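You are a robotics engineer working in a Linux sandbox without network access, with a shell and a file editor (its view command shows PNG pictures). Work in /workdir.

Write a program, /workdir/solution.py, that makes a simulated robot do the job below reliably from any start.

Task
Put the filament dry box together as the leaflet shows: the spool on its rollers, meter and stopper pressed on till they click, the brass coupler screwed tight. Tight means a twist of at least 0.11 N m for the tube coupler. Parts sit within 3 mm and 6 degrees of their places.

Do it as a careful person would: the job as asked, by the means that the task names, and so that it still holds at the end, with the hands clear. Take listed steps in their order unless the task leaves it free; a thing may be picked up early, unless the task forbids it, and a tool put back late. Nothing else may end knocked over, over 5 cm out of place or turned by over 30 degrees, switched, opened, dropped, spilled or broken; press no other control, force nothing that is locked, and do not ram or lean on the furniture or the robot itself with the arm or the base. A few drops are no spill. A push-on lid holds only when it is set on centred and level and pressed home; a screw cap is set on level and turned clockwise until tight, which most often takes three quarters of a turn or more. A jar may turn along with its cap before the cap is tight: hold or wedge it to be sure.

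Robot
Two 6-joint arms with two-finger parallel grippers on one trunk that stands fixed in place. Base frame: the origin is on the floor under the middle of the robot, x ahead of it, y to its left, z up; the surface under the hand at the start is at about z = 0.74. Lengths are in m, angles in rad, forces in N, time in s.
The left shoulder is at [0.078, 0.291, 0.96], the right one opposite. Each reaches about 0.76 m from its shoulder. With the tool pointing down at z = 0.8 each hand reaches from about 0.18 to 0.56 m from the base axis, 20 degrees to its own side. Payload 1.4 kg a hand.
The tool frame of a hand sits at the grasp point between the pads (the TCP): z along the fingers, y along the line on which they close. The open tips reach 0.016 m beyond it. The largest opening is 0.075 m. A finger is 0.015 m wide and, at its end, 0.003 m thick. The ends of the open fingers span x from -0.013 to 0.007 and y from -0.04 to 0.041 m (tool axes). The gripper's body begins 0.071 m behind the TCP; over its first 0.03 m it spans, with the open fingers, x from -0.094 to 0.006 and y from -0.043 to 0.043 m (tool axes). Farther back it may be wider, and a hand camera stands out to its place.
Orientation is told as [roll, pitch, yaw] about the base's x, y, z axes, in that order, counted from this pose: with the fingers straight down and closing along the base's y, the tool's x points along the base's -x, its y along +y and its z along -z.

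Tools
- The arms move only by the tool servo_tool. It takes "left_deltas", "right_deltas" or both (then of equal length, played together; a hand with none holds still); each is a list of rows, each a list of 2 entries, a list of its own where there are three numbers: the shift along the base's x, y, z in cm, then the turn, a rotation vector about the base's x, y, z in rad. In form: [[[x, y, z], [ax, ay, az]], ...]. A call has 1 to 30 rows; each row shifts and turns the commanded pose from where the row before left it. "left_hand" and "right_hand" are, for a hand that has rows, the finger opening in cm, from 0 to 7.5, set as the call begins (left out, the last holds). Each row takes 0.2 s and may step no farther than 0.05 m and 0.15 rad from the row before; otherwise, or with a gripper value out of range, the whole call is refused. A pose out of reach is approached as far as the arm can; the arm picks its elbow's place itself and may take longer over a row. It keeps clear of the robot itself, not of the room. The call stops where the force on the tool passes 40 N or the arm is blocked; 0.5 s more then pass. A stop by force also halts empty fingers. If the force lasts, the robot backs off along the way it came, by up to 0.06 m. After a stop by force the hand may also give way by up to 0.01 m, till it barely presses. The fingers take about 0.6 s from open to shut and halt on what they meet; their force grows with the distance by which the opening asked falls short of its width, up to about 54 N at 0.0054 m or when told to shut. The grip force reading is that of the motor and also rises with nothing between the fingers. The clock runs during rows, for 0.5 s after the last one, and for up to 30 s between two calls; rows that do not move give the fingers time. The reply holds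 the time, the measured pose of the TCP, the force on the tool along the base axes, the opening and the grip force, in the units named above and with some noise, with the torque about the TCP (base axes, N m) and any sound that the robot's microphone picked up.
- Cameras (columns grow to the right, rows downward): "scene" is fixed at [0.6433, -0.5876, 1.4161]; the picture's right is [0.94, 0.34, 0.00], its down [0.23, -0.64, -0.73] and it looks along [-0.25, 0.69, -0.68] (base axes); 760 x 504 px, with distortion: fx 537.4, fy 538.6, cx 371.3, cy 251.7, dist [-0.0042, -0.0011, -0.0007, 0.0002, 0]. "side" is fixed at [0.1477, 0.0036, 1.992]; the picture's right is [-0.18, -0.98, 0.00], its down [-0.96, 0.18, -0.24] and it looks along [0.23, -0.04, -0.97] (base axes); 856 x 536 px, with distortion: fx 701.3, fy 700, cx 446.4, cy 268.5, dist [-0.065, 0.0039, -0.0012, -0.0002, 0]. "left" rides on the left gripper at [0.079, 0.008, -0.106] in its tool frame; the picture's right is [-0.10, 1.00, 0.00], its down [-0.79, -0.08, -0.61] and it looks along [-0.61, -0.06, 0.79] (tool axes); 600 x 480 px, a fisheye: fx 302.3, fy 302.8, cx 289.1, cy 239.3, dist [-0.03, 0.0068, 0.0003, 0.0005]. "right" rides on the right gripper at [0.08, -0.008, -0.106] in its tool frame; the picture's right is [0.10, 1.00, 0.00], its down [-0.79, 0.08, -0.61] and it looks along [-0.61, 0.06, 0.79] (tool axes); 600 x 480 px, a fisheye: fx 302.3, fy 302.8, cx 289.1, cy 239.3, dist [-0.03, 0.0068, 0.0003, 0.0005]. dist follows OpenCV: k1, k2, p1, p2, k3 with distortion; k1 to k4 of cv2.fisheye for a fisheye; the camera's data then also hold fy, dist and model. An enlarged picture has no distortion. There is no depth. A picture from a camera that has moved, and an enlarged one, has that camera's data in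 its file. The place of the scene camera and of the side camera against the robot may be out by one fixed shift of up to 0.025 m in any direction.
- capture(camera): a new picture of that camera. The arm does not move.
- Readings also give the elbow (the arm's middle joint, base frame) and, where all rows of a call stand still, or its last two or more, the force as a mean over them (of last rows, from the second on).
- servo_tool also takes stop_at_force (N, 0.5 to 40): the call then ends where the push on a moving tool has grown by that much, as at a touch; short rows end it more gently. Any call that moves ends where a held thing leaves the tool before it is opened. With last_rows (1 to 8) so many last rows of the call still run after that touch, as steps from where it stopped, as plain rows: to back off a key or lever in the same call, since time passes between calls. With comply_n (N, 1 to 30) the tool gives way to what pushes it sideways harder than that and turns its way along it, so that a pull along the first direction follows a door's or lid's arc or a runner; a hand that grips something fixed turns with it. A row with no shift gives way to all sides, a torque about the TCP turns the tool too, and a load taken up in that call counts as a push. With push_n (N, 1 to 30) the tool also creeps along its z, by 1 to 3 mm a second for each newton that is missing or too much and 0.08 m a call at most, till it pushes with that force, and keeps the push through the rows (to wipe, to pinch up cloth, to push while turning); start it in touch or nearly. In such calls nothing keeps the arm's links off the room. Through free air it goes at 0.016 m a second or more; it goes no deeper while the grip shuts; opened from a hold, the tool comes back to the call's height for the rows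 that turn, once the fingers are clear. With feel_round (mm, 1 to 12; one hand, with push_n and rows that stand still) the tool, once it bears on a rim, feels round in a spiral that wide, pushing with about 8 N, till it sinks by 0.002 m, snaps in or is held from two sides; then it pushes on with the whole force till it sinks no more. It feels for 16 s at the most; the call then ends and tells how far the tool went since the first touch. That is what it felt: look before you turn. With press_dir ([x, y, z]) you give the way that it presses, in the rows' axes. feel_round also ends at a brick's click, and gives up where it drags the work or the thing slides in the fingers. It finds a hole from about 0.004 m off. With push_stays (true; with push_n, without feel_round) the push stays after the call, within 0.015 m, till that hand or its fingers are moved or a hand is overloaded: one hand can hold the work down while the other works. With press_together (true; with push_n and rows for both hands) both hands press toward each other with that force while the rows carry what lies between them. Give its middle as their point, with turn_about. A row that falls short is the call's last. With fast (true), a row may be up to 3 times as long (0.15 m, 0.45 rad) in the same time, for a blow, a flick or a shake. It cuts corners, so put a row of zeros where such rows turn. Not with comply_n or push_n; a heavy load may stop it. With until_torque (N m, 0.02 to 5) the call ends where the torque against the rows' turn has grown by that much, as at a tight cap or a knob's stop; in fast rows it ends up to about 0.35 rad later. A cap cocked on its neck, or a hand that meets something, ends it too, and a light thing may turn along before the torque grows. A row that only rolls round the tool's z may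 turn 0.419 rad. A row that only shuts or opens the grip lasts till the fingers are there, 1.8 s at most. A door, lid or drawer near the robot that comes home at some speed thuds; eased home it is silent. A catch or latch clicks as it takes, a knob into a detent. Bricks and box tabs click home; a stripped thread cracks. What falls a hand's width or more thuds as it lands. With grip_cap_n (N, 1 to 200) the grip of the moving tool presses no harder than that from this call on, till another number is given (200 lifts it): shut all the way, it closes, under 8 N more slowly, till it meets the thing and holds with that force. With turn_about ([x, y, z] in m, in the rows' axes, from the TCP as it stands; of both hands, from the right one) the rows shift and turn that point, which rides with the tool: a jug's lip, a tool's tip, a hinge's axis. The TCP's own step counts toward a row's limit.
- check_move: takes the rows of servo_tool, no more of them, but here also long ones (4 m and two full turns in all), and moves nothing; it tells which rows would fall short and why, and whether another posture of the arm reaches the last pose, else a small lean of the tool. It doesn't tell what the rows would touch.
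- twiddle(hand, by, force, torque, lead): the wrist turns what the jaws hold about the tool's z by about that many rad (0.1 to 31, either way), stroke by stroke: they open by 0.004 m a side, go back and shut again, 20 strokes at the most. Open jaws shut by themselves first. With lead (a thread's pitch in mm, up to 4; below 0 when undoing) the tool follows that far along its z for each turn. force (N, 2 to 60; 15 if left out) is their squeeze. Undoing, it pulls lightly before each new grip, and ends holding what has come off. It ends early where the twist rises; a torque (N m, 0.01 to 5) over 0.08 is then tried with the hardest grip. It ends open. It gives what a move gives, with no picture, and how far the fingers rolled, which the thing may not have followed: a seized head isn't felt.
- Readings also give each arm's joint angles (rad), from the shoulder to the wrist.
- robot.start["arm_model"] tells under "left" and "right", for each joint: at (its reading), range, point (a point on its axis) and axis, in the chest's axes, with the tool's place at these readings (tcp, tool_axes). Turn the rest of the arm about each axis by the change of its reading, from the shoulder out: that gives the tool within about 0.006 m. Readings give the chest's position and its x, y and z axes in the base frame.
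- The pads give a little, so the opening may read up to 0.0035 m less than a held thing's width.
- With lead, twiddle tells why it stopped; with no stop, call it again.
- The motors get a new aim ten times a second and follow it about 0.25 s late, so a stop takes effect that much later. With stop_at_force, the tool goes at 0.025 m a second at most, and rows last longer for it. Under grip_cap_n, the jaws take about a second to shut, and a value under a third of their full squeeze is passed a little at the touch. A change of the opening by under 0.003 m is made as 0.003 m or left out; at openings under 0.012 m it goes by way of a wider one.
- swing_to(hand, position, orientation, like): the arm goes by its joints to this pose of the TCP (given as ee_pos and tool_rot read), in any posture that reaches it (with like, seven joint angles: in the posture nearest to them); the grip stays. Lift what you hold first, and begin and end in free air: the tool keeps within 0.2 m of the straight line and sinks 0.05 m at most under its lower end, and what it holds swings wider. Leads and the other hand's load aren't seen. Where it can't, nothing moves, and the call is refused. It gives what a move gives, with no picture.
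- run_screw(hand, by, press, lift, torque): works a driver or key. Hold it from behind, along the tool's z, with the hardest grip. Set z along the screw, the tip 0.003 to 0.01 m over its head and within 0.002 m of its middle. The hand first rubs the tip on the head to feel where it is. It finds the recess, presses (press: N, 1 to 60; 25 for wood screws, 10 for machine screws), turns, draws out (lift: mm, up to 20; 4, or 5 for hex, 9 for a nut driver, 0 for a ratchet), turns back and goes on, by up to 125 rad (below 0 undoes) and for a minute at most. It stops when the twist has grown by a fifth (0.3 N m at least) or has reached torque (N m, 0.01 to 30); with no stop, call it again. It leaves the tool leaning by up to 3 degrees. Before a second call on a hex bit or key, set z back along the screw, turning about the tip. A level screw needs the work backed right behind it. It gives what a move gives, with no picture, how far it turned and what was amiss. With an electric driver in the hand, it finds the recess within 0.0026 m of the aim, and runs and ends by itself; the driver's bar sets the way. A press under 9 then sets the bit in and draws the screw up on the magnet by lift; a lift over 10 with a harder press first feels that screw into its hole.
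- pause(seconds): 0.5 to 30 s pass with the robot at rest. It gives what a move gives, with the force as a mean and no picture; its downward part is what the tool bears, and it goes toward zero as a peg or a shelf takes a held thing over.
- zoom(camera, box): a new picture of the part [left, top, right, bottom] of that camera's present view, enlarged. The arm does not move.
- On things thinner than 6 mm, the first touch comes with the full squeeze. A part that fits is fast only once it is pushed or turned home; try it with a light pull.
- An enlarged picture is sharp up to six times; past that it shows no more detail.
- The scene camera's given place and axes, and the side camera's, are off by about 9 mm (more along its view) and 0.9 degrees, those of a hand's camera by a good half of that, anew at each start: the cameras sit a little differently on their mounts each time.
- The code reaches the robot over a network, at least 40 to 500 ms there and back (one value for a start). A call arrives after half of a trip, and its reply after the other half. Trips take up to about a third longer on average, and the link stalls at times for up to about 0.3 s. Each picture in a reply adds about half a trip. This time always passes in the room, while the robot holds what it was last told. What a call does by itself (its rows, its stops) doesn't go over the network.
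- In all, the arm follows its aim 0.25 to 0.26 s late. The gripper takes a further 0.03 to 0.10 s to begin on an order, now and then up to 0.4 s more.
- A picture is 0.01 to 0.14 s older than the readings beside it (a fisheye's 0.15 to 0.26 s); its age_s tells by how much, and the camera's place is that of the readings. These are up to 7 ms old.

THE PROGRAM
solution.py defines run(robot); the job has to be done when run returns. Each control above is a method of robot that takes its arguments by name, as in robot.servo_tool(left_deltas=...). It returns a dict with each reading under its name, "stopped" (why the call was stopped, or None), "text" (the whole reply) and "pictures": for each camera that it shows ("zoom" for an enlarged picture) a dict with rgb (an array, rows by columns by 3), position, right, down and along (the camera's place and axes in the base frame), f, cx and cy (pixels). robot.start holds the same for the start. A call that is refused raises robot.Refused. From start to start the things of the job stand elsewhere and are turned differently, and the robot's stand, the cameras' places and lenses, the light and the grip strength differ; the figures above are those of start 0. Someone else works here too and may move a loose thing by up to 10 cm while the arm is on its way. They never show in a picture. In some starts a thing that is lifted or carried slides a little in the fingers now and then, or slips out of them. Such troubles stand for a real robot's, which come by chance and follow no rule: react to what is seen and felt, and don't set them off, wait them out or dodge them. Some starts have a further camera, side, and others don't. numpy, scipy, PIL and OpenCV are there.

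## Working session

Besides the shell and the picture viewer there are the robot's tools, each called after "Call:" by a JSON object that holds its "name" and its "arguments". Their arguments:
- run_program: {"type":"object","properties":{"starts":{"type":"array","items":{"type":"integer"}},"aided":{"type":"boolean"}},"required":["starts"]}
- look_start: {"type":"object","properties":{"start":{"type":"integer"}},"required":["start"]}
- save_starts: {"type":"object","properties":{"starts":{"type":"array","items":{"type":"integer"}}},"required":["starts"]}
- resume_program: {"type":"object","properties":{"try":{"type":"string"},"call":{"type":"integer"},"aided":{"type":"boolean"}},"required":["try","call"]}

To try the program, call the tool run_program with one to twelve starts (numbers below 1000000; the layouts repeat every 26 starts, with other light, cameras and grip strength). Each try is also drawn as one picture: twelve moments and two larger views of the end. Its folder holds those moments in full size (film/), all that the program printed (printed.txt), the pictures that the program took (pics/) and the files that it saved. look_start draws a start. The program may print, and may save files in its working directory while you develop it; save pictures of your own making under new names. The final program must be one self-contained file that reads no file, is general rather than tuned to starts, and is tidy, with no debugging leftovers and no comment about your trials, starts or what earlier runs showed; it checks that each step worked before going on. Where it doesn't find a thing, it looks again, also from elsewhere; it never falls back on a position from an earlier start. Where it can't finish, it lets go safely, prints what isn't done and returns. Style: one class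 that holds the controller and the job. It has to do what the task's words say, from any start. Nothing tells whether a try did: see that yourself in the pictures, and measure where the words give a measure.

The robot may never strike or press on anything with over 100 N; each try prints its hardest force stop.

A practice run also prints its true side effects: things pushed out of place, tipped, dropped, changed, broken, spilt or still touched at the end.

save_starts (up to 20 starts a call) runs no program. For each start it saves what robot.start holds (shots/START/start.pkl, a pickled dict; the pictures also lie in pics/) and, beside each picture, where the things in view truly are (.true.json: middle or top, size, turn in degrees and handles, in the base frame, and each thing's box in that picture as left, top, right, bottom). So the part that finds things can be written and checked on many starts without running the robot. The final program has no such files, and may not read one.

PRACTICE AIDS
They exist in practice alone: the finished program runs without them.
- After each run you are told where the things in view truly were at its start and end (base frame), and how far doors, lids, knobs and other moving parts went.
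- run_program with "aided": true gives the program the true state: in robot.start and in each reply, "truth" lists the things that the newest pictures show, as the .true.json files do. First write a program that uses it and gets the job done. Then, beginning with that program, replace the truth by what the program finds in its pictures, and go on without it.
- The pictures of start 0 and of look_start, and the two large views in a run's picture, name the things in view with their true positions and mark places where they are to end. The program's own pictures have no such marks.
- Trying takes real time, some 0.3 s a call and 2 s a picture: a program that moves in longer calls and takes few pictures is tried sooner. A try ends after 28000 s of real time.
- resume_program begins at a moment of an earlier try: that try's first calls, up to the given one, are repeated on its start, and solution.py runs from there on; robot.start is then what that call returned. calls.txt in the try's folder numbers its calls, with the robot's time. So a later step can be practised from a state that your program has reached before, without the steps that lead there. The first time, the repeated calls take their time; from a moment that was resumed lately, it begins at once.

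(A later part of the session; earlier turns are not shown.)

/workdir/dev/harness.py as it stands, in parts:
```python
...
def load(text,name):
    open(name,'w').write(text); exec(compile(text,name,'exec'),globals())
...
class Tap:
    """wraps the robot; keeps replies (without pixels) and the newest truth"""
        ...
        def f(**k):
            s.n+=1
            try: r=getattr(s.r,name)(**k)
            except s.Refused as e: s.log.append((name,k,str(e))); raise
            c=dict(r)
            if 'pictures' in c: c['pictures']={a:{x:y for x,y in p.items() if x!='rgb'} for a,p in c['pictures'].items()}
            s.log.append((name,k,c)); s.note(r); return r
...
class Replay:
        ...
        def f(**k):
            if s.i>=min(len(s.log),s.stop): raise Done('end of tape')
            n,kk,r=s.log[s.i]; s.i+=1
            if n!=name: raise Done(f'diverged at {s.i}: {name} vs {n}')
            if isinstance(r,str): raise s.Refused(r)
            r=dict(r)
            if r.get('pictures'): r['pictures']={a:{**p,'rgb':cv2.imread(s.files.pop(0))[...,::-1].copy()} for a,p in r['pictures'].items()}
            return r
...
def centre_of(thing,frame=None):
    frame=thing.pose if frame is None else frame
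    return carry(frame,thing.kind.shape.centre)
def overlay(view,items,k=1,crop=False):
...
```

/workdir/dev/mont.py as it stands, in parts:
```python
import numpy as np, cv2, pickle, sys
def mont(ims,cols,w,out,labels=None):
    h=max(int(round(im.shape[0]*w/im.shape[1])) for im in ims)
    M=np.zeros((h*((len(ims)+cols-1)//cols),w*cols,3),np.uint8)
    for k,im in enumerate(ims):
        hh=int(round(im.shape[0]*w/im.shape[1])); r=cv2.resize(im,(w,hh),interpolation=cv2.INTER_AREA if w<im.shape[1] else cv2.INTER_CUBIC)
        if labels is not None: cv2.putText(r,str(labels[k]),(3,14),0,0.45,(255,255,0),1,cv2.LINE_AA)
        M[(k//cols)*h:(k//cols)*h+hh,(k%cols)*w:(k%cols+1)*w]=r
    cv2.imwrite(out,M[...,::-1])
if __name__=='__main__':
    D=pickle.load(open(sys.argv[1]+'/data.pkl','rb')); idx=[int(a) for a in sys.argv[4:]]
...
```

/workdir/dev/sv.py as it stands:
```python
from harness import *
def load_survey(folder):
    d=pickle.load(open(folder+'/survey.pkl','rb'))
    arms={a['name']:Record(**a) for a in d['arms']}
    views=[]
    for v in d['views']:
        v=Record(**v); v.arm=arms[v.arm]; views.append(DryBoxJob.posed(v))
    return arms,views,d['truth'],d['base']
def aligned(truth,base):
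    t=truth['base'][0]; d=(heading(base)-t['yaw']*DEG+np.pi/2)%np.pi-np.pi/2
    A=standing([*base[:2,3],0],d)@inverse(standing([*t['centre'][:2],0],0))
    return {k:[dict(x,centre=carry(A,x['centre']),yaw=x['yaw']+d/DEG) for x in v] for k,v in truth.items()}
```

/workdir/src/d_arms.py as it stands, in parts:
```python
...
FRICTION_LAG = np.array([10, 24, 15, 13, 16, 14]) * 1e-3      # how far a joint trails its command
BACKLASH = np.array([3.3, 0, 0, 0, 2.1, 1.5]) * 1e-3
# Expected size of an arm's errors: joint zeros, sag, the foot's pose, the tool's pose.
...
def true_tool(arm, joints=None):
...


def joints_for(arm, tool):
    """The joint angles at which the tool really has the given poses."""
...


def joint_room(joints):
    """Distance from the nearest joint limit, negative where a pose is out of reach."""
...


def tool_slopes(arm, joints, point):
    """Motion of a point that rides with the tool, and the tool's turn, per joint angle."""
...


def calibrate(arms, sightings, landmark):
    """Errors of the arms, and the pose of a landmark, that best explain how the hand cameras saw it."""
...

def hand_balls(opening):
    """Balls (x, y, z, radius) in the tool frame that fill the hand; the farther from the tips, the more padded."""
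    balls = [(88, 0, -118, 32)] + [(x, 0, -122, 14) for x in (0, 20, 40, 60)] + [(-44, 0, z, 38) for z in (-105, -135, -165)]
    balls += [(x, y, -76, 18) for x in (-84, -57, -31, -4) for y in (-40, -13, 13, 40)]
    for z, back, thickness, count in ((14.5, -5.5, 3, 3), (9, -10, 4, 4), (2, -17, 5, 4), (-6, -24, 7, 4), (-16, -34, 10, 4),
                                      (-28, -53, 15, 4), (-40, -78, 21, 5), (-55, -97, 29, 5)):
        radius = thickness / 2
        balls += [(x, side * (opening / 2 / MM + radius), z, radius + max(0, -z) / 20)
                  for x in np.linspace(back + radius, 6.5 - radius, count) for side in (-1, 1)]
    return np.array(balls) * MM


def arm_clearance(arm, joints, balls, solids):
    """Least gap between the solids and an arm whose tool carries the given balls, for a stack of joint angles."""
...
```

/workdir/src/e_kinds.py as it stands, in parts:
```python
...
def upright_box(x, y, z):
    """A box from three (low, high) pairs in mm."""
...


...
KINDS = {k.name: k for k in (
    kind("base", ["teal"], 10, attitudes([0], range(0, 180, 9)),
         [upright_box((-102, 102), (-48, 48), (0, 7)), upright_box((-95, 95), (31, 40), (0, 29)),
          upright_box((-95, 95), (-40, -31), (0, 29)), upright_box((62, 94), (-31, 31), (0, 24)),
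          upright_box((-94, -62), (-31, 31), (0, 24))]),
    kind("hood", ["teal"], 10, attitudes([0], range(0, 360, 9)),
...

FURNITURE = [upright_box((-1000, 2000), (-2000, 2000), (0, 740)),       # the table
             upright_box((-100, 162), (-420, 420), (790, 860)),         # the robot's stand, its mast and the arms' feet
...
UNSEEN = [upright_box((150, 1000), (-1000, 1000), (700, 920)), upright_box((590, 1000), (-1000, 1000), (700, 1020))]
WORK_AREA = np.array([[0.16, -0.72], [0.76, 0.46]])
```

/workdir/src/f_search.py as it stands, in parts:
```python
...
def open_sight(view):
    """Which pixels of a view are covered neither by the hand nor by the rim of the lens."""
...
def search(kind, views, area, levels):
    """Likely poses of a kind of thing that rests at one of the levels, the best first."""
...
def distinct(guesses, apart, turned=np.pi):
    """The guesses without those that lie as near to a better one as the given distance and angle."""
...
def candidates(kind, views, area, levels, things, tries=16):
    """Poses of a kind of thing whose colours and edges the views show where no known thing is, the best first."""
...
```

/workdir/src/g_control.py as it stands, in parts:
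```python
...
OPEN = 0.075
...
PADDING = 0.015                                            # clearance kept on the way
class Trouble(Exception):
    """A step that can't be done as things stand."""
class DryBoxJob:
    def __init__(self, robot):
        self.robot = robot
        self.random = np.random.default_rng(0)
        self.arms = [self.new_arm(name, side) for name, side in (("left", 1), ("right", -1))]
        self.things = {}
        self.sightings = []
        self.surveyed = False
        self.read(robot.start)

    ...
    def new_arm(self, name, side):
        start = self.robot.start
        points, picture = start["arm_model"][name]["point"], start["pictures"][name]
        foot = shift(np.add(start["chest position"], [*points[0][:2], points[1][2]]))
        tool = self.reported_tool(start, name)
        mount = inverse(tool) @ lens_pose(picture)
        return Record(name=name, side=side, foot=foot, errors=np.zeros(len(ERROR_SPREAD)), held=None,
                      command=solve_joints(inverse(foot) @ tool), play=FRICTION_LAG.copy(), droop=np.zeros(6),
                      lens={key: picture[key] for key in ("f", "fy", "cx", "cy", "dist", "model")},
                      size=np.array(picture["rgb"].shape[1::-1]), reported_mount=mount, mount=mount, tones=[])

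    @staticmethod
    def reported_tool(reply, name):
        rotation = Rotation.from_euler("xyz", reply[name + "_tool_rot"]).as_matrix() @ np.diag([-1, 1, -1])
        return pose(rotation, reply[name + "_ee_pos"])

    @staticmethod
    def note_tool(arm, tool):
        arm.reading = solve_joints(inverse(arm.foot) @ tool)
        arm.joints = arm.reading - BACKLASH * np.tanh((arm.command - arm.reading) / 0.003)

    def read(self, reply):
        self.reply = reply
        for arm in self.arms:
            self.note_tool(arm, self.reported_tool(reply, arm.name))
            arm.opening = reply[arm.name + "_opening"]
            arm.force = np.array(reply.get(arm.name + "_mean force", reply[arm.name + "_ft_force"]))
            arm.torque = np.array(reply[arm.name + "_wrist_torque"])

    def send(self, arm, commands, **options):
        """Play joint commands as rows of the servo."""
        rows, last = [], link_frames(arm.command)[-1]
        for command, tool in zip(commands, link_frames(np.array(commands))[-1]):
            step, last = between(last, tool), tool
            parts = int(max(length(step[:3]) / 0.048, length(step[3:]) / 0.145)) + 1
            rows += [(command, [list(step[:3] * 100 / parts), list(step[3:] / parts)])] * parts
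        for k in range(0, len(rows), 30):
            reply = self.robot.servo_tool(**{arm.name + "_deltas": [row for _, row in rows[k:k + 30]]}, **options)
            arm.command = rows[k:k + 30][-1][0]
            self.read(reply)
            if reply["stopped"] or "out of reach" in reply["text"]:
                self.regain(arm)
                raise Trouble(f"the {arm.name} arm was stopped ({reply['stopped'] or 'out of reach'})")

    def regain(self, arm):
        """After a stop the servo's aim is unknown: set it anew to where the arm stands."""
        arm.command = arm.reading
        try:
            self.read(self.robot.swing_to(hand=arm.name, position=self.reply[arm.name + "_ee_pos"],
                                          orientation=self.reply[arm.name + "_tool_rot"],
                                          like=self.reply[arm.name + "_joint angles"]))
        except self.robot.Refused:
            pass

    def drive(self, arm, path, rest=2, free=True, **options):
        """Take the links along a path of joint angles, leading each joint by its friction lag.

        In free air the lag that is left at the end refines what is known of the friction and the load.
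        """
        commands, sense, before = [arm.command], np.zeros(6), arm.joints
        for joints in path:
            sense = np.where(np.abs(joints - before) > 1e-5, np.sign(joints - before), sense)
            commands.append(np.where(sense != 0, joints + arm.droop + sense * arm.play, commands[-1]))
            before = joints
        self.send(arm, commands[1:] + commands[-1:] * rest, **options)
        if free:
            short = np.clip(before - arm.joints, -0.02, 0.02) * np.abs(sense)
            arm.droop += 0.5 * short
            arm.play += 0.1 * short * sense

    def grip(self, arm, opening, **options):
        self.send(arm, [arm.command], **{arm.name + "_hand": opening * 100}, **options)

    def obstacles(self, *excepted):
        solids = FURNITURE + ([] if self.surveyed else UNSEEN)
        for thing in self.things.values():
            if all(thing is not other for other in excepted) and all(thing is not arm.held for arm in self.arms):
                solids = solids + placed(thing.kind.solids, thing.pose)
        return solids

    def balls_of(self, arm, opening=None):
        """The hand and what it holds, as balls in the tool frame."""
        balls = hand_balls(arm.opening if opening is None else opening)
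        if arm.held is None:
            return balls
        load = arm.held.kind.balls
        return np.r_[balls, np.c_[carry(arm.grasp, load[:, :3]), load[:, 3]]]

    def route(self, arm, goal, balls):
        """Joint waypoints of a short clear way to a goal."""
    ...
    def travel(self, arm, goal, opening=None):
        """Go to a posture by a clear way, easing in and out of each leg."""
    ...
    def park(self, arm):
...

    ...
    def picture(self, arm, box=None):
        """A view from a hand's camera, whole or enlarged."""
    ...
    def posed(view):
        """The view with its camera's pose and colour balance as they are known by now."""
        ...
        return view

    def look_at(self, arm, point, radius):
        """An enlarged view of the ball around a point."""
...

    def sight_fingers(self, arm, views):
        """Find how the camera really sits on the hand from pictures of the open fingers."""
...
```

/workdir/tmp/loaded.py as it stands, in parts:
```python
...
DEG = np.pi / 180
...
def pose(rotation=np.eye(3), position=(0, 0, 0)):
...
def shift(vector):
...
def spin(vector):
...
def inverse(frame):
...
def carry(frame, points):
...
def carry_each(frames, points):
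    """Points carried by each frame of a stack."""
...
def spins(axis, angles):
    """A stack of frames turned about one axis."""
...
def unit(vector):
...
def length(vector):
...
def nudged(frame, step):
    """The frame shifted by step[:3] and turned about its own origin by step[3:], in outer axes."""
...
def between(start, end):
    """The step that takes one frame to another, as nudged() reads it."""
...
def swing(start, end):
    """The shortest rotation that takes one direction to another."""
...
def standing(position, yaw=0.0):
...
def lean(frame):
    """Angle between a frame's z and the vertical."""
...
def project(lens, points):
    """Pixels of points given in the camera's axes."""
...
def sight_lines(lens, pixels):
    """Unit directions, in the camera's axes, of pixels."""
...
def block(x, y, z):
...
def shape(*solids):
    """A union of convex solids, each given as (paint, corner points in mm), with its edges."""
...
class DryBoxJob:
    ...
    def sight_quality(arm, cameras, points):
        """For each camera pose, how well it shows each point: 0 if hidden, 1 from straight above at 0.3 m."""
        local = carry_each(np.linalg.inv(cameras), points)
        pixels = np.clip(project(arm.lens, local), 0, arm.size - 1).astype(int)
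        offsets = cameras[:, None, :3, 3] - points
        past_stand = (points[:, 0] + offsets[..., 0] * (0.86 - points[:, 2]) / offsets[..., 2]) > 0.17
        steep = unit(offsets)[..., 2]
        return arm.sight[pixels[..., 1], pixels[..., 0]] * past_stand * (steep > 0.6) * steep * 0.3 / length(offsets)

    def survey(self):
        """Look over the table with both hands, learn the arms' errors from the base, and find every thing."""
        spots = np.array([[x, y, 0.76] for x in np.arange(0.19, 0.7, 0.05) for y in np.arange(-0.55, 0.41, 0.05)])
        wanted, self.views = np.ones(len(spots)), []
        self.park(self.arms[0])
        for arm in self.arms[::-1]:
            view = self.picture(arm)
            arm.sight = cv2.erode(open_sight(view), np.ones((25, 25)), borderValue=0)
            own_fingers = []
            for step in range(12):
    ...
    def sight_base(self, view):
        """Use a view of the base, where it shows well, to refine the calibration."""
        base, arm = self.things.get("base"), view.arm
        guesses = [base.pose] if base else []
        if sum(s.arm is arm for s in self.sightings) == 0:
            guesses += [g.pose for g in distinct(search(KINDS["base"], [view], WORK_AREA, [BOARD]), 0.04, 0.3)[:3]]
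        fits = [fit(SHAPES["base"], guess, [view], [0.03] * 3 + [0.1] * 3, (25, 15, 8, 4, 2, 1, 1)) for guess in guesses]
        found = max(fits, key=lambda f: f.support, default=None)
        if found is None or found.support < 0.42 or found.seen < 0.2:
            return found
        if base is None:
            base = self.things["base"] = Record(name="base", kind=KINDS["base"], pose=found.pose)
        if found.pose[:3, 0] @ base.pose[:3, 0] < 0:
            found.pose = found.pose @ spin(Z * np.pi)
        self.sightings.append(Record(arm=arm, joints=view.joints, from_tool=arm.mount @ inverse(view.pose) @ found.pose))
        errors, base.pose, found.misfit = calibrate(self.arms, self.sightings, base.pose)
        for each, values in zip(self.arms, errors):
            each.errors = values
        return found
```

```bash
cd /workdir
python3 - <<'EOF'
s=open('/workdir/src/e_kinds.py').read()
a=s.index('FURNITURE =')
new='''PAD = np.array([1, 0, 10.5]) * MM        # where the pads bear on a small thing, in the tool frame


def grips(*families):
    """Tool poses in a part's frame. Each family is (point between the pads in mm, closing axis, the fingers'
    direction, pitches about the closing axis in degrees, width in mm, cost)."""
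    tools, widths, costs = [], [], []
    for point, closing, fingers, pitches, width, cost in families:
        upright = pose(np.c_[np.cross(closing, fingers), closing, fingers], np.array(point) * MM)
        tools += [upright @ spin(Y * pitch * DEG) @ shift(-PAD) for pitch in pitches]
        widths += [width * MM] * len(pitches)
        costs += [cost] * len(pitches)
    return Record(tools=np.array(tools), widths=np.array(widths), costs=np.array(costs, float))


def handling(name, squeeze, weight, rise, turns, grips):
    """squeeze and weight in N; rise: how far over its seat the part is clear of it, in mm; turns: its symmetries."""
    vars(KINDS[name]).update(squeeze=squeeze, weight=weight, rise=rise * MM, turns=np.array(turns), grips=grips)


ROUND = list(spins(Z, np.arange(0, 360, 10) * DEG))
ROUND_BOTH_WAYS = ROUND + [each @ spin(X * np.pi) for each in ROUND]
SLIGHT, STEEP = range(-30, 31, 10), range(-70, 71, 10)
handling("roller", 15, 0.2, 12, ROUND_BOTH_WAYS, grips(*[((1, 0, z), Y, -X, STEEP, 16, abs(z) / 40) for z in (-10, 0, 10)]))
handling("cartridge", 15, 0.4, 20, [np.eye(4)] + [spin(axis * np.pi) for axis in (X, Y, Z)],
         grips(*[((0, 0, z), X, -Z, STEEP, 22, cost) for z, cost in ((12, 0), (19, 0.3))],
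               *[((0, 0, z), Y, -Z, STEEP, 50, cost) for z, cost in ((12, 0.15), (19, 0.45))]))
handling("spool", 30, 3.0, 30, ROUND_BOTH_WAYS,
         grips(*[((r, 0, 0), Z, -X, range(-45, 46, 15), 44, cost) for r, cost in ((33, 0), (45, 0.5))]))
handling("hood", 30, 2.0, 140, [np.eye(4)],
         grips(*[((0, 0, 153), axis * s, -Z, range(-50, 51, 10), width, 0) for axis, width in ((X, 44), (Y, 14)) for s in (-1, 1)]))
handling("meter", 20, 0.2, 8, [np.eye(4)], grips(*[((0, 0, 5), each[:3, 0], -Z, SLIGHT, 41, 0) for each in ROUND]))
handling("stopper", 20, 0.05, 10, ROUND, grips(((0, 0, 1.5), Y, -Z, STEEP, 17, 0)))
handling("coupler", 20, 0.2, 10, ROUND, grips(((0, 0, -0.5), Y, -Z, STEEP, 21.6, 0)))


def seats(*places, attitude=np.eye(4)):
    return [shift(np.array(place) * MM) @ attitude for place in places]


# Where each kind of part belongs: the thing that carries it, and its poses in that thing's frame.
SEATS = {
    "roller": ("base", seats((-36, 0, 21.3), (36, 0, 21.3), attitude=spin(X * np.pi / 2))),
    "cartridge": ("base", seats((-78, 0, 36), (78, 0, 36))),
    "spool": ("base", seats((0, 0, 79), attitude=spin(X * np.pi / 2))),
    "hood": ("base", seats((0, 0, 7)) + seats((0, 0, 7), attitude=spin(Z * np.pi))),
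    "stopper": ("hood", seats((46, -22, 150.7))),
    "meter": ("hood", seats((-62, 0, 151))),
    "coupler": ("hood", seats((76, 16, 152))),
}

'''
open('/workdir/src/e_kinds.py','w').write(s[:a]+new+s[a:])

s=open('/workdir/src/d_arms.py').read()
s=s.replace('''def hand_balls(opening):''','''def in_sight(eyes, points, solids):
    """For each eye and each point, whether the line between them passes the solids' bounding boxes."""
    free = np.ones((len(eyes), len(points)), bool)
    for solid in solids:
        start, end = carry(inverse(solid.frame), eyes)[:, None], carry(inverse(solid.frame), points)[None]
        planes = (np.array([-1, 1])[:, None, None, None] * solid.half - start) / (end - start + 1e-9)
        free &= np.maximum(planes.min(0).max(-1), 0) > np.minimum(planes.max(0).min(-1), 1)
    return free


def hand_balls(opening):''')
s=s.replace('''BACKLASH =''','''STIFFNESS = np.array([80, 80, 80, 12, 10, 10])               # N m per rad
BACKLASH =''')
open('/workdir/src/d_arms.py','w').write(s)

s=open('/workdir/src/g_control.py').read()
s=s.replace('''play=FRICTION_LAG.copy(), droop=np.zeros(6),
''','''play=FRICTION_LAG.copy(), droop=np.zeros(6),
                      sense=np.zeros(6), load=0.0,
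''')
s=s.replace('''np.tanh((arm.command - arm.reading) / 0.003)
''','''np.tanh((arm.command - arm.reading) / 0.003)
        if arm.held is not None:
            arm.held.pose = true_tool(arm) @ arm.grasp
''')
s=s.replace('''        self.random = np.random.default_rng(0)
''','''        self.random = np.random.default_rng(0)
        self.heard = ""
''').replace('''        self.reply = reply
''','''        self.reply = reply
        self.heard += reply.get("text", "")
''')
a=s.index('    def drive('); b=s.index('    def obstacles')
s=s[:a]+'''    @staticmethod
    def give(arm, joints, point, force):
        """How far the joints' aim has to lead them for the tool to exert a force at a point of its frame."""
        return tool_slopes(arm, joints, carry(true_tool(arm, joints), point))[:3].T @ force / STIFFNESS

    def slack(self, arm, joints):
        """The lead of the joints' aim at which they bear the load and their friction is idle."""
        if arm.held is None:
            return arm.droop
        return arm.droop + self.give(arm, joints, carry(arm.grasp, arm.held.kind.shape.centre), Z * arm.load)

    def drive(self, arm, path, fine=False, free=True, **options):
        """Take the links along a path of joint angles, leading each joint by its friction lag.

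        On a fine move a joint that keeps its direction keeps its lag. In free air the lag that is left at the end
        refines what is known of the friction and the load.
        """
        path = np.array(path)
        moving = np.abs(path - arm.joints).max(0) > (1e-4 if fine else 0.002)
        commands, before, lag, earlier = [arm.command], arm.joints, arm.command - arm.joints, arm.sense
        for joints in path:
            arm.sense = np.where(moving & (np.abs(joints - before) > 1e-5), np.sign(joints - before), arm.sense)
            lead = np.where(fine & (arm.sense == earlier), lag, self.slack(arm, joints) + arm.sense * arm.play)
            commands.append(np.where(moving, joints + lead, commands[-1]))
            before = joints
        self.send(arm, commands[1:] + commands[-1:] * 2, **options)
        if free and not fine:
            short = np.clip(before - arm.joints, -0.02, 0.02) * moving
            arm.droop = arm.droop + 0.5 * short
            arm.play = arm.play + 0.1 * short * arm.sense

    def glide(self, arm, goal, pace=0.012, **options):
        """Take the tool to a pose along a straight line, by so many metres a row."""
        start = true_tool(arm)
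        step = between(start, goal)
        count = int(max(length(step[:3]), length(step[3:]) * 0.2) / pace) + 1
        path = joints_for(arm, np.array([nudged(start, step * k / count) for k in range(count + 1)]))
        if joint_room(path[1:]).min() < 0.005:
            raise Trouble(f"the {arm.name} arm doesn't reach there")
        self.drive(arm, path[1:] - path[0] + arm.joints, **options)

    def settle(self, arm, goal, point=PAD, within=(0.6 * MM, 1.5 * MM, 0.02), tries=6):
        """Bring a point of the tool to its place at a goal, within a level, a vertical and an angular tolerance.

        Every joint that moves adds scatter, the more if it turns back, so only those move that are worth it.
        """
        scale = np.repeat(within, [2, 1, 3])
        for _ in range(tries):
            tool = true_tool(arm)
            error = np.r_[carry(goal, point) - carry(tool, point), between(tool, goal)[3:]] / scale
            slopes = tool_slopes(arm, arm.joints, carry(tool, point)) / scale[:, None]
            options = []
            for chosen in itertools.product((0, 1), repeat=6):
                used = slopes * chosen
                step = np.linalg.solve(used.T @ used + np.eye(6) * 400, used.T @ error)
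                scatter = np.where(step * arm.sense > 0, 0.0012, 0.0028) * length(used.T)
                options.append((length(np.r_[error - used @ step, scatter]), step))
            step = min(options, key=lambda option: option[0])[1]
            if length(error) < 1 or not step.any():
                break
            self.drive(arm, [arm.joints + step], fine=True)

    def relax(self, arm):
        """Take the strain out of an arm that touches something."""
        arm.sense = np.zeros(6)
        self.send(arm, [arm.joints + self.slack(arm, arm.joints)] * 2)

    def grip(self, arm, opening, **options):
        self.send(arm, [arm.command], **{arm.name + "_hand": min(opening, OPEN) * 100}, **options)

'''+s[b:]
s=s.replace('''        return Record(name=name, side=side,''','''        return Record(name=name, side=side,''')
s=s.replace('''            if all(thing is not other for other in excepted) and all(thing is not arm.held for arm in self.arms):''','''            if all(thing is not other for other in [*excepted, *(arm.held for arm in self.arms)]):''')
open('/workdir/src/g_control.py','w').write(s)
EOF
cat > src/h_survey.py <<'EOF'

    def others(self, thing):
        """The shapes and poses of all things but one."""
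        return [(other.kind.shape, other.pose) for other in self.things.values() if other is not thing]

    def shift_to(self, thing, frame):
        """Note a new pose of a thing, and so of the parts that sit on it."""
        for rider in self.things.values():
            if rider.carrier is thing:
                self.shift_to(rider, frame @ inverse(thing.pose) @ rider.pose)
        thing.pose = frame

    def close_up(self, arm, thing, margin=0.012):
        model = thing.kind.shape
        return self.look_at(arm, carry(thing.pose, model.centre), 0.42 * length(model.high - model.low) + margin)

    def refit(self, thing, view, spread=(0.003, 0.04), reaches=(6, 4, 2, 1, 0.7)):
        """Refine a thing's pose from one view; returns whether the view shows it there."""
        found = fit(thing.kind.shape, thing.pose, [view], np.repeat(spread, 3), reaches, others=self.others(thing))
        if found.support >= SURE:
            self.shift_to(thing, found.pose)
        return found.support >= SURE

    # ------------------------------------------------------------ finding things

    def viewpoints(self, arm, points, distances, count=1500):
        """Random free postures in which the hand's camera looks down at one of the points, with the camera's poses."""
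        draw = self.random.uniform
        targets = points[self.random.integers(len(points), size=count)]
        bearing = np.arctan2(targets[:, 1] - arm.foot[1, 3], targets[:, 0] - arm.foot[0, 3])
        tools = (spins(Z, bearing) @ spins(Y, draw(-0.8, 0.3, count)) @ spins(X, draw(-0.4, 0.4, count))
                 @ spins(Z, draw(-1.9, 1.9, count)) @ spin(Y * np.pi))
        rays = sight_lines(arm.lens, draw((0.3, 0.15), (0.7, 0.4), (count, 2)) * arm.size) * draw(*distances, (count, 1))
        tools[:, :3, 3] = targets - (tools[:, :3, :3] @ carry(arm.mount, rays)[..., None])[..., 0]
        joints = joints_for(arm, tools)
        good = (joint_room(joints) > 0.07) & (tools[:, 2, 3] > 0.83)
        good[good] = arm_clearance(arm, joints[good], self.balls_of(arm, OPEN), self.obstacles()) > PADDING
        return joints[good], tools[good] @ arm.mount

    def sight_quality(self, arm, cameras, points, *excepted):
        """For each camera pose, how well it shows each point: 0 if hidden, 1 from straight above at 0.3 m."""
        pixels = np.clip(project(arm.lens, carry_each(np.linalg.inv(cameras), points)), 0, arm.size - 1).astype(int)
        solids = [solid for solid in self.obstacles(*excepted)[1:] if all(solid is not space for space in UNSEEN)]
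        offsets = cameras[:, None, :3, 3] - points
        steep = unit(offsets)[..., 2]
        return (arm.sight[pixels[..., 1], pixels[..., 0]] * in_sight(cameras[:, :3, 3], points, solids)
                * (steep > 0.6) * steep * 0.3 / length(offsets))

    def survey(self):
        """Look over the table with both hands, learn the arms' errors from the base, and find every thing."""
        spots = np.array([[x, y, 0.76] for x in np.arange(0.19, 0.7, 0.05) for y in np.arange(-0.55, 0.41, 0.05)])
        wanted = np.ones(len(spots))
        self.park(self.arms[0])
        for arm in self.arms[::-1]:
            arm.sight = cv2.erode(open_sight(self.picture(arm)), np.ones((25, 25)), borderValue=0)
            own_fingers = []
            for step in range(12):
                known = [s.joints for s in self.sightings if s.arm is arm]
                if len(known) >= 6 and step >= 7:
                    break
                base = self.things.get("base")
                outline = carry(base.pose if base else standing([0.46, -0.04, BOARD]), block((-0.1, 0.1), (-0.05, 0.05), (0.02,)))
                joints, cameras = self.viewpoints(arm, spots[spots[:, 1] * arm.side > -0.2], (0.33, 0.47), 2500)
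                quality = self.sight_quality(arm, cameras, spots, base)
                gain = quality @ (wanted * np.where(spots[:, 1] * arm.side > -0.15, 1, 0.2))
                gain = gain / gain.max() - 0.1 * np.abs(joints - arm.joints).max(1)
                if len(known) < 6:
                    novelty = np.min([length((joints - q) * [2, 1, 1, 1, 2, 0.6]) for q in known] + [np.full(len(joints), 1.5)], 0)
                    gain += self.sight_quality(arm, cameras, outline, base).all(1) * (0.3 + 0.5 * novelty)
                best = gain.argmax()
                self.travel(arm, joints[best], OPEN)
                if step < 2:
                    own_fingers.append(self.picture(arm, [190, 160, 390, 360]))
                    self.sight_fingers(arm, own_fingers)
                self.views.append(self.picture(arm))
                wanted *= 1 - 0.6 * np.minimum(quality[best], 1)
                self.sight_base(self.views[-1])
            self.park(arm)
            self.views = [self.posed(view) for view in self.views]
            self.identify("hood")
        if "base" not in self.things:
            raise Trouble("the base was not found")
        for name in ("leaflet", "spool", "basket", "meter", "stopper", "coupler", "roller 1", "roller 2", "cartridge 1", "cartridge 2"):
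            self.identify(name)
        self.surveyed = True

    def identify(self, name):
        """Take the best candidate in the survey's views for a thing."""
        kind = KINDS[name.split()[0]]
        self.things.pop(name, None)
        found = candidates(kind, self.views, WORK_AREA, [TABLE + 0.003], self.things.values())
        if found:
            self.things[name] = Record(name=name, kind=kind, pose=found[0].pose, carrier=None, score=found[0].score)

    def sight_base(self, view):
        """Use a view of the base, where it shows well, to refine the calibration."""
        base, arm = self.things.get("base"), view.arm
        guesses = [base.pose] if base else []
        if not any(s.arm is arm for s in self.sightings):
            guesses += [g.pose for g in distinct(search(KINDS["base"], [view], WORK_AREA, [BOARD]), 0.04, 0.3)[:3]]
        fits = [fit(SHAPES["base"], guess, [view], [0.03] * 3 + [0.1] * 3, (25, 15, 8, 4, 2, 1, 1)) for guess in guesses]
        found = max(fits, key=lambda f: f.support, default=None)
        if found is None or found.support < 0.42 or found.seen < 0.2:
            return found
        if base is None:
            base = self.things["base"] = Record(name="base", kind=KINDS["base"], pose=found.pose, carrier=None)
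        if found.pose[:3, 0] @ base.pose[:3, 0] < 0:
            found.pose = found.pose @ spin(Z * np.pi)
        self.sightings.append(Record(arm=arm, joints=view.joints, from_tool=arm.mount @ inverse(view.pose) @ found.pose))
        errors, base.pose, found.misfit = calibrate(self.arms, self.sightings, base.pose)
        for each, values in zip(self.arms, errors):
            each.errors = values
        return found
EOF
cat > src/i_hands.py <<'EOF'

    # ------------------------------------------------------------ choosing a grasp

    def effort(self, arm, tools, openings, solids, rise):
        """Cost of each tool pose for coming in along the fingers and for lifting from there; inf where it can't be."""
        stops = [tools, tools @ shift(-Z * 0.02), tools @ shift(-Z * STANDOFF), shift(Z * rise / 2) @ tools, shift(Z * rise) @ tools]
        joints = joints_for(arm, np.array(stops))
        room, gap = joint_room(joints).min(0), np.full(len(tools), -1.0)
        for opening in np.unique(openings):
            chosen = (room > 0.04) & (openings == opening) & (tools[:, 2, 2] < 0.1)
            if chosen.any():
                gaps = arm_clearance(arm, joints[:, chosen].reshape(-1, 6), hand_balls(opening), solids)
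                gap[chosen] = gaps.reshape(len(stops), -1).min(0)
        cost = (np.arccos(np.clip(-tools[:, 2, 2], -1, 1)) ** 2 + 2 * tools[:, 2, 1] ** 2 + 4 * np.maximum(0.25 - room, 0)
                + 120 * np.maximum(0.006 - gap, 0))
        return np.where(gap > 0, cost, np.inf)

    def best_turns(self, arm, frames, grips, spare, solids, rise):
        """For each grip, the least cost over some poses of a part, and the pose that has it."""
        tools = np.array(frames)[None] @ grips.tools[:, None]
        openings = np.repeat(np.minimum(grips.widths + spare, OPEN), len(frames))
        costs = self.effort(arm, tools.reshape(-1, 4, 4), openings, solids, rise).reshape(tools.shape[:2])
        return costs.min(1), np.array(frames)[costs.argmin(1)]

    def plans(self, thing, goals):
        """Ways to take a part and to set it down at one of the goals with the same hand, the best first."""
        kind, solids, result = thing.kind, self.obstacles(thing), []
        floor = upright_box((0, 1000), (-1000, 1000), (0, min(carry(thing.pose, kind.shape.corners)[:, 2].min(), BOARD) / MM))
        for arm in self.arms:
            taking, starts = self.best_turns(arm, thing.pose @ kind.turns, kind.grips, SPARE, solids + [floor], 0.03)
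            setting, ends = self.best_turns(arm, np.concatenate([goal @ kind.turns for goal in goals]), kind.grips,
                                            SPARE / 2, solids, kind.rise + 0.01)
            for k in np.flatnonzero(np.isfinite(taking + setting)):
                result.append(Record(arm=arm, cost=taking[k] + setting[k] + kind.grips.costs[k], width=kind.grips.widths[k],
                                     grip=inverse(thing.pose) @ starts[k] @ kind.grips.tools[k], goal=ends[k]))
        return sorted(result, key=lambda plan: plan.cost)

    # ------------------------------------------------------------ taking and setting down

    def take(self, thing, plan):
        """Grasp a part as planned and lift it."""
        arm = plan.arm
        for other in self.arms:
            if other is not arm:
                self.park(other)
        self.travel(arm, joints_for(arm, thing.pose @ plan.grip @ shift(-Z * STANDOFF)), min(plan.width + SPARE, OPEN))
        if not self.refit(thing, self.close_up(arm, thing, 0.02), (0.004, 0.08), (9, 6, 4, 2, 1, 0.7)):
            raise Trouble(f"the {thing.name} is not where it was")
        self.glide(arm, thing.pose @ plan.grip @ shift(-Z * 0.022))
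        self.settle(arm, thing.pose @ plan.grip @ shift(-Z * 0.022), within=(1.5 * MM, 3 * MM, 0.03))
        self.glide(arm, thing.pose @ plan.grip, 0.006, fine=True)
        if not self.refit(thing, self.close_up(arm, thing), (0.0015, 0.03)):
            raise Trouble(f"the {thing.name} is not between the fingers")
        self.settle(arm, thing.pose @ plan.grip, within=(1.5 * MM, 1.2 * MM, 0.04), tries=3)
        self.grip(arm, 0, grip_cap_n=thing.kind.squeeze)
        if abs(arm.opening - plan.width + MM) > 4 * MM:
            raise Trouble(f"the fingers missed the {thing.name}")
        arm.held, arm.grasp, arm.width = thing, inverse(true_tool(arm)) @ thing.pose, arm.opening
        arm.grasp = self.squared(arm.grasp, inverse(plan.grip))
        arm.load = thing.kind.weight
        self.glide(arm, shift(Z * 0.03) @ true_tool(arm), 0.006)
        self.check_hold(arm)

    @staticmethod
    def squared(grasp, planned):
        """A part's pose in the hand after the pads have centred it and turned it square to their faces."""
        result = pose(swing(grasp[:3, :3] @ planned[1, :3], Y)) @ shift(-PAD) @ grasp
        return shift(PAD + Y * (planned[1, 3] - result[1, 3])) @ result

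    def check_hold(self, arm, view=None):
        """See how the part sits in the fingers now."""
        thing = arm.held
        if arm.opening < arm.width - 4 * MM:
            raise Trouble(f"the {thing.name} slipped out")
        view = view or self.close_up(arm, thing)
        tool = true_tool(arm, view.joints)
        lever = np.eye(6)
        lever[:3, 3:] = np.cross(np.eye(3), arm.grasp[:3, 3] - PAD).T
        spread = np.kron(np.eye(2), tool[:3, :3]) @ lever * [0.002, 0.0005, 0.002, 0.015, 0.1, 0.015]
        found = fit(thing.kind.shape, tool @ arm.grasp, [view], spread @ spread.T, (6, 4, 2, 1, 0.7, 0.5))
        if found.support >= SURE:
            arm.grasp, thing.pose = inverse(tool) @ found.pose, found.pose
        return found

    def bring(self, arm, carrier, seat):
        """Carry the held part to just over its seat, and line it up there. Returns the seat as it is approached."""
        thing, kind = arm.held, arm.held.kind
        held = Record(tools=inverse(arm.grasp)[None], widths=np.array([arm.width]))
        cost, goal = self.best_turns(arm, carrier.pose @ seat @ kind.turns, held, SPARE / 2, self.obstacles(), kind.rise + 0.01)
        if not np.isfinite(cost[0]):
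            raise Trouble(f"the {thing.name} can't be set down from this grasp")
        seat = inverse(carrier.pose) @ goal[0]
        self.travel(arm, joints_for(arm, shift(Z * (kind.rise + 0.015)) @ goal[0] @ inverse(arm.grasp)))
        for height in (kind.rise + 0.004, kind.rise + 0.001):
            self.check_hold(arm)
            self.refit(carrier, self.close_up(arm, carrier), (0.002, 0.01))
            goal = shift(Z * height) @ carrier.pose @ seat @ inverse(arm.grasp)
            if height > kind.rise + 0.002:
                self.glide(arm, goal, 0.005)
            self.settle(arm, goal, self.foot_of(arm))
        return seat

    @staticmethod
    def foot_of(arm):
        """The middle of the held part's lowest level, in the tool frame."""
        thing = arm.held
        middle = carry(thing.pose, thing.kind.shape.centre)
        return carry(inverse(true_tool(arm)), np.r_[middle[:2], carry(thing.pose, thing.kind.shape.corners)[:, 2].min()])

    def lower(self, arm, carrier, seat, beyond=0.005):
        """Let the held part down into its seat; returns how far above it the part stays."""
        goal = carrier.pose @ seat @ inverse(arm.grasp)
        self.glide(arm, shift(-Z * beyond) @ goal, 0.003, fine=True, free=False)
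        return true_tool(arm)[2, 3] - goal[2, 3]

    def release(self, arm):
        """Let go of the part without a jolt, and draw the hand back."""
        arm.load = 0.0
        self.relax(arm)
        arm.held = None
        self.grip(arm, arm.width + SPARE / 2)
        self.glide(arm, true_tool(arm) @ shift(-Z * STANDOFF), 0.008)
EOF
sed -i 's/^PADDING = 0.015 .*/&\nSTANDOFF = 0.045                                           # from here the fingers come straight in on a part\nSPARE = 0.02                                               # the fingers open this much wider than a part\nSURE = 0.25                                                # least share of edges found on a thing that is seen/' src/g_control.py
sed -i 's/^        self.sightings = \[\]/        self.sightings, self.views = [], []/' src/g_control.py
cat >> dev/sv.py <<'EOF'
def offline(folder):
    """a job with the survey's state and no robot"""
    arms,views,truth,base=load_survey(folder); job=DryBoxJob.__new__(DryBoxJob)
    job.arms=[arms['left'],arms['right']]; job.views=views; job.random=np.random.default_rng(0); job.surveyed=True
    job.things={'base':Record(name='base',kind=KINDS['base'],pose=base,carrier=None)}
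    p=folder+'/ident.pkl'
    if not os.path.exists(p):
        for n in ("hood","leaflet", "spool", "basket", "meter", "stopper", "coupler", "roller 1", "roller 2", "cartridge 1", "cartridge 2"): job.identify(n)
        pickle.dump({n:t.pose for n,t in job.things.items()},open(p,'wb'))
    job.things={n:Record(name=n,kind=KINDS[n.split()[0]],pose=f,carrier=None) for n,f in pickle.load(open(p,'rb')).items()}
    return job
EOF
cat > tmp/p1.py <<'EOF'
import sys; sys.path.insert(0,'/workdir/dev')
from sv import *
for s in sys.argv[1:]:
    job=offline(f'runs/011_start{s}'); line=f'{s:>2} '; t0=time.process_time()
    for n in ("roller 1","roller 2","cartridge 1","cartridge 2","spool","hood","stopper","meter","coupler"):
        th=job.things[n]; c,ss=SEATS[th.kind.name]; c=job.things[c]
        if n[-1] in '12': ss=[ss[int(n[-1])-1]]
        P=job.plans(th,[c.pose@x for x in ss])
        if P:
            p=P[0]; a=th.pose@p.grip; g=[x for x in range(len(th.kind.grips.tools))]
            line+=f'| {n[:4]} {p.arm.name[0]} {p.cost:.1f} n{len(P)} t{np.arccos(-a[2,2])/DEG:.0f} '; th.pose=p.goal
        else: line+=f'| {n[:4]} NONE '; th.pose=c.pose@ss[0]
    print(line,round(time.process_time()-t0))
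EOF
(python3 tmp/p1.py 0 1 2 3 8 > tmp/o1.txt &  python3 tmp/p1.py 9 14 16 22 23 > tmp/o2.txt; wait); cat tmp/o1.txt tmp/o2.txt
```

```text
 0 | roll r 0.1 n15 t1 | roll r 0.3 n13 t11 | cart r 1.6 n4 t52 | cart r 0.6 n4 t21 | spoo r 0.1 n14 t10 | hood l 2.1 n2 t51 | stop NONE | mete r 0.7 n27 t12 | coup l 1.2 n12 t19  1
 1 | roll r 0.6 n8 t29 | roll r 0.1 n18 t8 | cart r 0.5 n20 t29 | cart NONE | spoo r 0.1 n14 t4 | hood l 1.1 n4 t39 | stop l 1.0 n3 t9 | mete r 0.8 n22 t20 | coup l 0.7 n11 t0  1
 2 | roll r 0.1 n14 t16 | roll r 0.2 n23 t18 | cart r 0.2 n14 t5 | cart NONE | spoo r 0.4 n15 t15 | hood NONE | stop l 1.4 n4 t29 | mete r 0.8 n22 t20 | coup l 1.1 n8 t19  1
 3 | roll r 0.9 n8 t24 | roll NONE | cart l 0.7 n6 t30 | cart r 0.2 n25 t20 | spoo NONE | hood l 0.9 n4 t39 | stop l 1.3 n5 t29 | mete r 1.2 n3 t29 | coup l 1.1 n6 t17  1
 8 | roll r 0.7 n10 t25 | roll r 0.8 n2 t10 | cart r 0.1 n34 t9 | cart NONE | spoo r 0.0 n14 t1 | hood l 1.0 n6 t40 | stop NONE | mete r 0.7 n6 t13 | coup l 0.8 n9 t9  1
 9 | roll r 1.2 n5 t20 | roll r 1.8 n9 t32 | cart r 0.5 n25 t30 | cart NONE | spoo NONE | hood NONE | stop l 1.7 n2 t29 | mete NONE | coup l 1.5 n7 t27  1
14 | roll r 0.2 n15 t10 | roll r 0.0 n14 t6 | cart l 0.2 n12 t1 | cart r 0.4 n8 t21 | spoo r 0.0 n28 t1 | hood l 0.9 n4 t38 | stop r 1.4 n5 t11 | mete NONE | coup l 1.3 n8 t22  1
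16 | roll r 0.0 n11 t1 | roll r 0.3 n18 t5 | cart r 0.0 n25 t2 | cart r 0.6 n13 t30 | spoo NONE | hood r 1.3 n2 t40 | stop NONE | mete NONE | coup r 0.7 n8 t9  1
22 | roll r 0.5 n8 t15 | roll r 0.3 n11 t7 | cart r 0.2 n22 t1 | cart r 0.1 n12 t10 | spoo r 0.0 n14 t4 | hood r 0.7 n3 t30 | stop r 0.7 n9 t18 | mete r 0.5 n51 t10 | coup r 1.2 n6 t21  1
23 | roll r 0.1 n5 t2 | roll r 0.7 n9 t19 | cart NONE | cart r 0.1 n6 t9 | spoo r 0.0 n27 t0 | hood r 1.0 n8 t40 | stop NONE | mete l 1.3 n2 t11 | coup r 1.0 n9 t14  1
```

```bash
cd /workdir; cat > tmp/p2.py <<'EOF'
import sys; sys.path.insert(0,'/workdir/dev')
from sv import *
for s in sys.argv[1:]:
    job=offline(f'runs/011_start{s}')
    for n in ("roller 1","roller 2","cartridge 1","cartridge 2","spool","hood","stopper","meter","coupler"):
        th=job.things[n]; K=th.kind; c,ss=SEATS[K.name]; c=job.things[c]
        if n[-1] in '12': ss=[ss[int(n[-1])-1]]
        goals=[c.pose@x for x in ss]; P=job.plans(th,goals)
        if P: th.pose=P[0].goal; continue
        solids=job.obstacles(th); line=f'{s} {n} at {centre_of(th)*1000} lean {lean(th.pose)/DEG:.0f} -> {goals[0][:3,3]*1000}'
        floor=upright_box((0, 1000), (-1000, 1000), (0, min(carry(th.pose, K.shape.corners)[:, 2].min(), BOARD) / MM))
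        for arm in job.arms:
            f=lambda fr,sp,so,r:int(np.isfinite(job.best_turns(arm,fr,K.grips,sp,so,r)[0]).sum())
            G=np.concatenate([g@K.turns for g in goals])
            line+=f' | {arm.name[0]} take {f(th.pose@K.turns,SPARE,solids+[floor],.03)}/{f(th.pose@K.turns,SPARE,FURNITURE,.03)} set {f(G,SPARE/2,solids,K.rise+.01)}/{f(G,SPARE/2,FURNITURE,K.rise+.01)}'
        print(line); th.pose=goals[0]
EOF
python3 tmp/p2.py 0 1 2 3 8 9 14 16 22 23
```

```text
0 stopper at [575.8 -63.3 753.7] lean 1 -> [504.9  -8.7 903.5] | l take 0/1 set 8/11 | r take 0/6 set 7/11
1 cartridge 2 at [217.4 -50.7 754.4] lean 92 -> [438.3  92.9 781.6] | l take 1/4 set 16/40 | r take 1/4 set 11/17
2 cartridge 2 at [608.3 -10.4 775.1] lean 0 -> [494.7  74.9 782.2] | l take 2/6 set 18/37 | r take 0/8 set 8/15
2 hood at [381.6 256.5 828.5] lean 4 -> [493.8  -3.  753. ] | l take 23/23 set 6/6 | r take 0/0 set 4/4
3 roller 2 at [ 370.2 -299.9  755.6] lean 79 -> [459.7  76.2 766.6] | l take 0/9 set 4/30 | r take 0/25 set 9/22
3 spool at [ 440.9 -315.7  792.3] lean 33 -> [496.3  75.5 823.9] | l take 0/0 set 14/14 | r take 0/14 set 14/14
8 cartridge 2 at [ 541.9 -181.7  762. ] lean 59 -> [383.9  39.6 782.4] | l take 0/0 set 18/30 | r take 0/2 set 21/26
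8 stopper at [186.4  32.4 750.3] lean 95 -> [407.8   8.1 903.9] | l take 0/1 set 12/15 | r take 0/1 set 10/14
9 cartridge 2 at [659.2 -67.1 773.4] lean 1 -> [567.1 126.3 780.3] | l take 0/0 set 0/26 | r take 5/6 set 0/2
9 spool at [ 586.7 -329.   793.5] lean 39 -> [564.7  48.4 823.5] | l take 0/0 set 0/14 | r take 0/14 set 14/14
9 hood at [517.9 230.  827.4] lean 1 -> [564.1  48.3 751.5] | l take 5/5 set 2/2 | r take 0/0 set 0/0
9 meter at [380.6  68.5 755. ] lean 1 -> [563.1 -13.4 902.7] | l take 125/149 set 0/0 | r take 97/109 set 0/0
14 meter at [192.3 222.8 754.5] lean 12 -> [353.8   5.3 903.9] | l take 13/13 set 84/92 | r take 2/2 set 80/85
16 spool at [ 551.8 -436.   795. ] lean 39 -> [ 463.  -104.2  825.7] | l take 0/0 set 1/14 | r take 0/14 set 14/14
16 stopper at [592.  -45.9 748.8] lean 89 -> [ 442.6 -151.1  904.4] | l take 0/0 set 4/6 | r take 0/2 set 12/15
16 meter at [ 557.6 -154.7  755. ] lean 1 -> [461.6 -42.5 904.9] | l take 0/0 set 16/16 | r take 0/57 set 38/40
23 cartridge 1 at [222.9 108.9 776.3] lean 2 -> [ 381.6 -148.2  782.2] | l take 9/23 set 10/12 | r take 6/13 set 26/39
23 stopper at [ 185.1 -206.3  748.1] lean 96 -> [ 361.8 -115.1  903.9] | l take 0/0 set 9/12 | r take 0/1 set 12/15
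```

```bash
cd /workdir; cat > src/j_job.py <<'EOF'

    # ------------------------------------------------------------ the job

    def free_seats(self, thing):
        """The part's carrier, and those seats on it that no other part has taken."""
        name, seats = SEATS[thing.kind.name]
        carrier = self.things[name]
        taken = [other.pose[:3, 3] for other in self.things.values() if other.kind is thing.kind and other.carrier and other is not thing]
        return carrier, [seat for seat in seats if all(length((carrier.pose @ seat)[:3, 3] - place) > 0.02 for place in taken)]

    def put_in(self, thing):
        carrier, seats = self.free_seats(thing)
        plans = self.plans(thing, [carrier.pose @ seat for seat in seats])
        if not plans:
            raise Trouble(f"no grasp for the {thing.name}")
        arm = plans[0].arm
        self.take(thing, plans[0])
        seat = self.bring(arm, carrier, inverse(carrier.pose) @ plans[0].goal)
        self.lower(arm, carrier, seat)
        self.release(arm)
        thing.carrier = carrier
        view = self.close_up(arm, thing, 0.03)
        self.refit(carrier, view, (0.002, 0.01))
        self.refit(thing, view)
        return between(carrier.pose @ seat, thing.pose)
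EOF
cat > dev/devjob.py <<'EOF'
"""logging subclass + checkpoints"""
from harness import *
import harness, io
class P(pickle.Pickler):
    def persistent_id(s,o):
        if isinstance(o,Record) and 'voxel' in vars(o): return o.name
class U(pickle.Unpickler):
    def persistent_load(s,p): return KINDS[p]
def mm(v): return np.round(np.asarray(v)*1000,1)
_fit=harness.fit; LAST=[None]
def fit_logged(*a,**k):
    LAST[0]=_fit(*a,**k); return LAST[0]
harness.fit=fit_logged
class Dev(DryBoxJob):
    verbose=1
    def log(s,*a): print(f'[{s.robot.n} {s.robot.t:.0f}s]',*a)
    def save(s,tag):
        d={k:v for k,v in vars(s).items() if k not in('robot','reply','heard')}
        for v in s.views: v.cache={}
        if tag!='survey': d['views']=[]
        d['_n']=s.robot.n; d['_truth']=s.robot.truth
        P(open(f'state_{tag}.pkl','wb')).dump(d); s.log('checkpoint',tag)
    @classmethod
    def resume(cls,tap,path):
        s=cls.__new__(cls); d=U(open(path,'rb')).load(); tap.n=d.pop('_n'); tap.truth={**d.pop('_truth'),**tap.truth}
        vars(s).update(d); s.robot=tap; s.heard=''; s.reply=tap.start; return s
    def shot(s,tag,view,items):
        cv2.imwrite(f'o_{s.robot.n:04d}_{tag}.jpg',overlay(view,items)[...,::-1])
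    def refit(s,thing,view,*a,**k):
        p=thing.pose; r=super().refit(thing,view,*a,**k); f=LAST[0]
        s.log('  refit',thing.name,f'sup {f.support:.2f} seen {f.seen:.2f} moved',mm(between(p,f.pose)))
        s.shot(thing.name.replace(' ',''),view,[(thing.kind.shape,f.pose)]); return r
    def check_hold(s,arm,view=None):
        g=arm.grasp; view=view or s.close_up(arm,arm.held); r=super().check_hold(arm,view); f=LAST[0]
        s.log('  hold',f'open {arm.opening*1000:.1f} sup {f.support:.2f} seen {f.seen:.2f} moved',mm(between(g,arm.grasp)),'F',arm.force)
        s.shot('hold',view,[(arm.held.kind.shape,f.pose)]); return r
    def settle(s,arm,goal,point=PAD,*a,**k):
        n=s.robot.n; e=lambda:mm(np.r_[carry(goal,point)-carry(true_tool(arm),point),between(true_tool(arm),goal)[3:]]); e0=e()
        super().settle(arm,goal,point,*a,**k); s.log('  settle',e0[:3],'->',e(),s.robot.n-n,'steps')
    def take(s,thing,plan):
        t=thing.pose@plan.grip; s.log('TAKE',thing.name,plan.arm.name,f'cost {plan.cost:.2f} width {plan.width*1000:.0f} tilt {np.arccos(-t[2,2])/DEG:.0f}'); super().take(thing,plan)
    def lower(s,arm,*a,**k):
        p=true_tool(arm); r=super().lower(arm,*a,**k); s.log('  lower: above',mm(r),'moved',mm(between(p,true_tool(arm))),'F',arm.force); return r
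    def read(s,reply):
        super().read(reply)
        t=reply.get('text','')
        if reply.get('stopped') or any(w in t for w in('sound','click','thud','crack','hear')): s.log('  !!',reply.get('stopped'),[l for l in t.split('\n') if not l.startswith(('left_','right_','chest','t:'))])
    def truth_rel(s,name):
        T=s.robot.truth; b=T['base'][0]; B=standing(np.array(b['centre'])-[0,0,.0145],b['yaw']*DEG)
        return [(mm(carry(inverse(B),t['centre'])).tolist(),t['yaw']-b['yaw'],t['tilt']) for t in T.get(name,[])]
def start(robot,state=None):
    sys.stdout=open('log.txt','w',buffering=1)
    tap=Tap(robot); return Dev.resume(tap,state) if state else Dev(tap)
EOF
cat > solution.py <<'EOF'
import sys; sys.path.insert(0,'/workdir/dev')
from devjob import *
def run(robot):
    job=start(robot)
    try:
        job.survey(); job.save('survey')
        for n in ("roller 1","roller 2","cartridge 1","cartridge 2","spool","hood"):
            th=job.things[n]; r=job.put_in(th); job.log('PLACED',n,mm(r),job.truth_rel(th.kind.name)); job.save(n.replace(' ',''))
    except Exception: traceback.print_exc(file=sys.stdout)
    finally: job.robot.save()
EOF
cat > dev/ov.py <<'EOF'
"""montage of overlay shots: ov.py run first last [cols] [w]"""
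import sys,glob,os; from mont import *
fs=[f for f in sorted(glob.glob(sys.argv[1]+'/o_*.jpg')) if int(sys.argv[2])<=int(os.path.basename(f)[2:6])<=int(sys.argv[3])]
mont([cv2.imread(f)[...,::-1] for f in fs],int(sys.argv[4]) if len(sys.argv)>4 else 5,int(sys.argv[5]) if len(sys.argv)>5 else 300,'/workdir/tmp/m.png',[os.path.basename(f)[2:-4] for f in fs])
EOF
python3 -c "
import sys; sys.path.insert(0,'dev')
import devjob"
```

```text
(no output)
```

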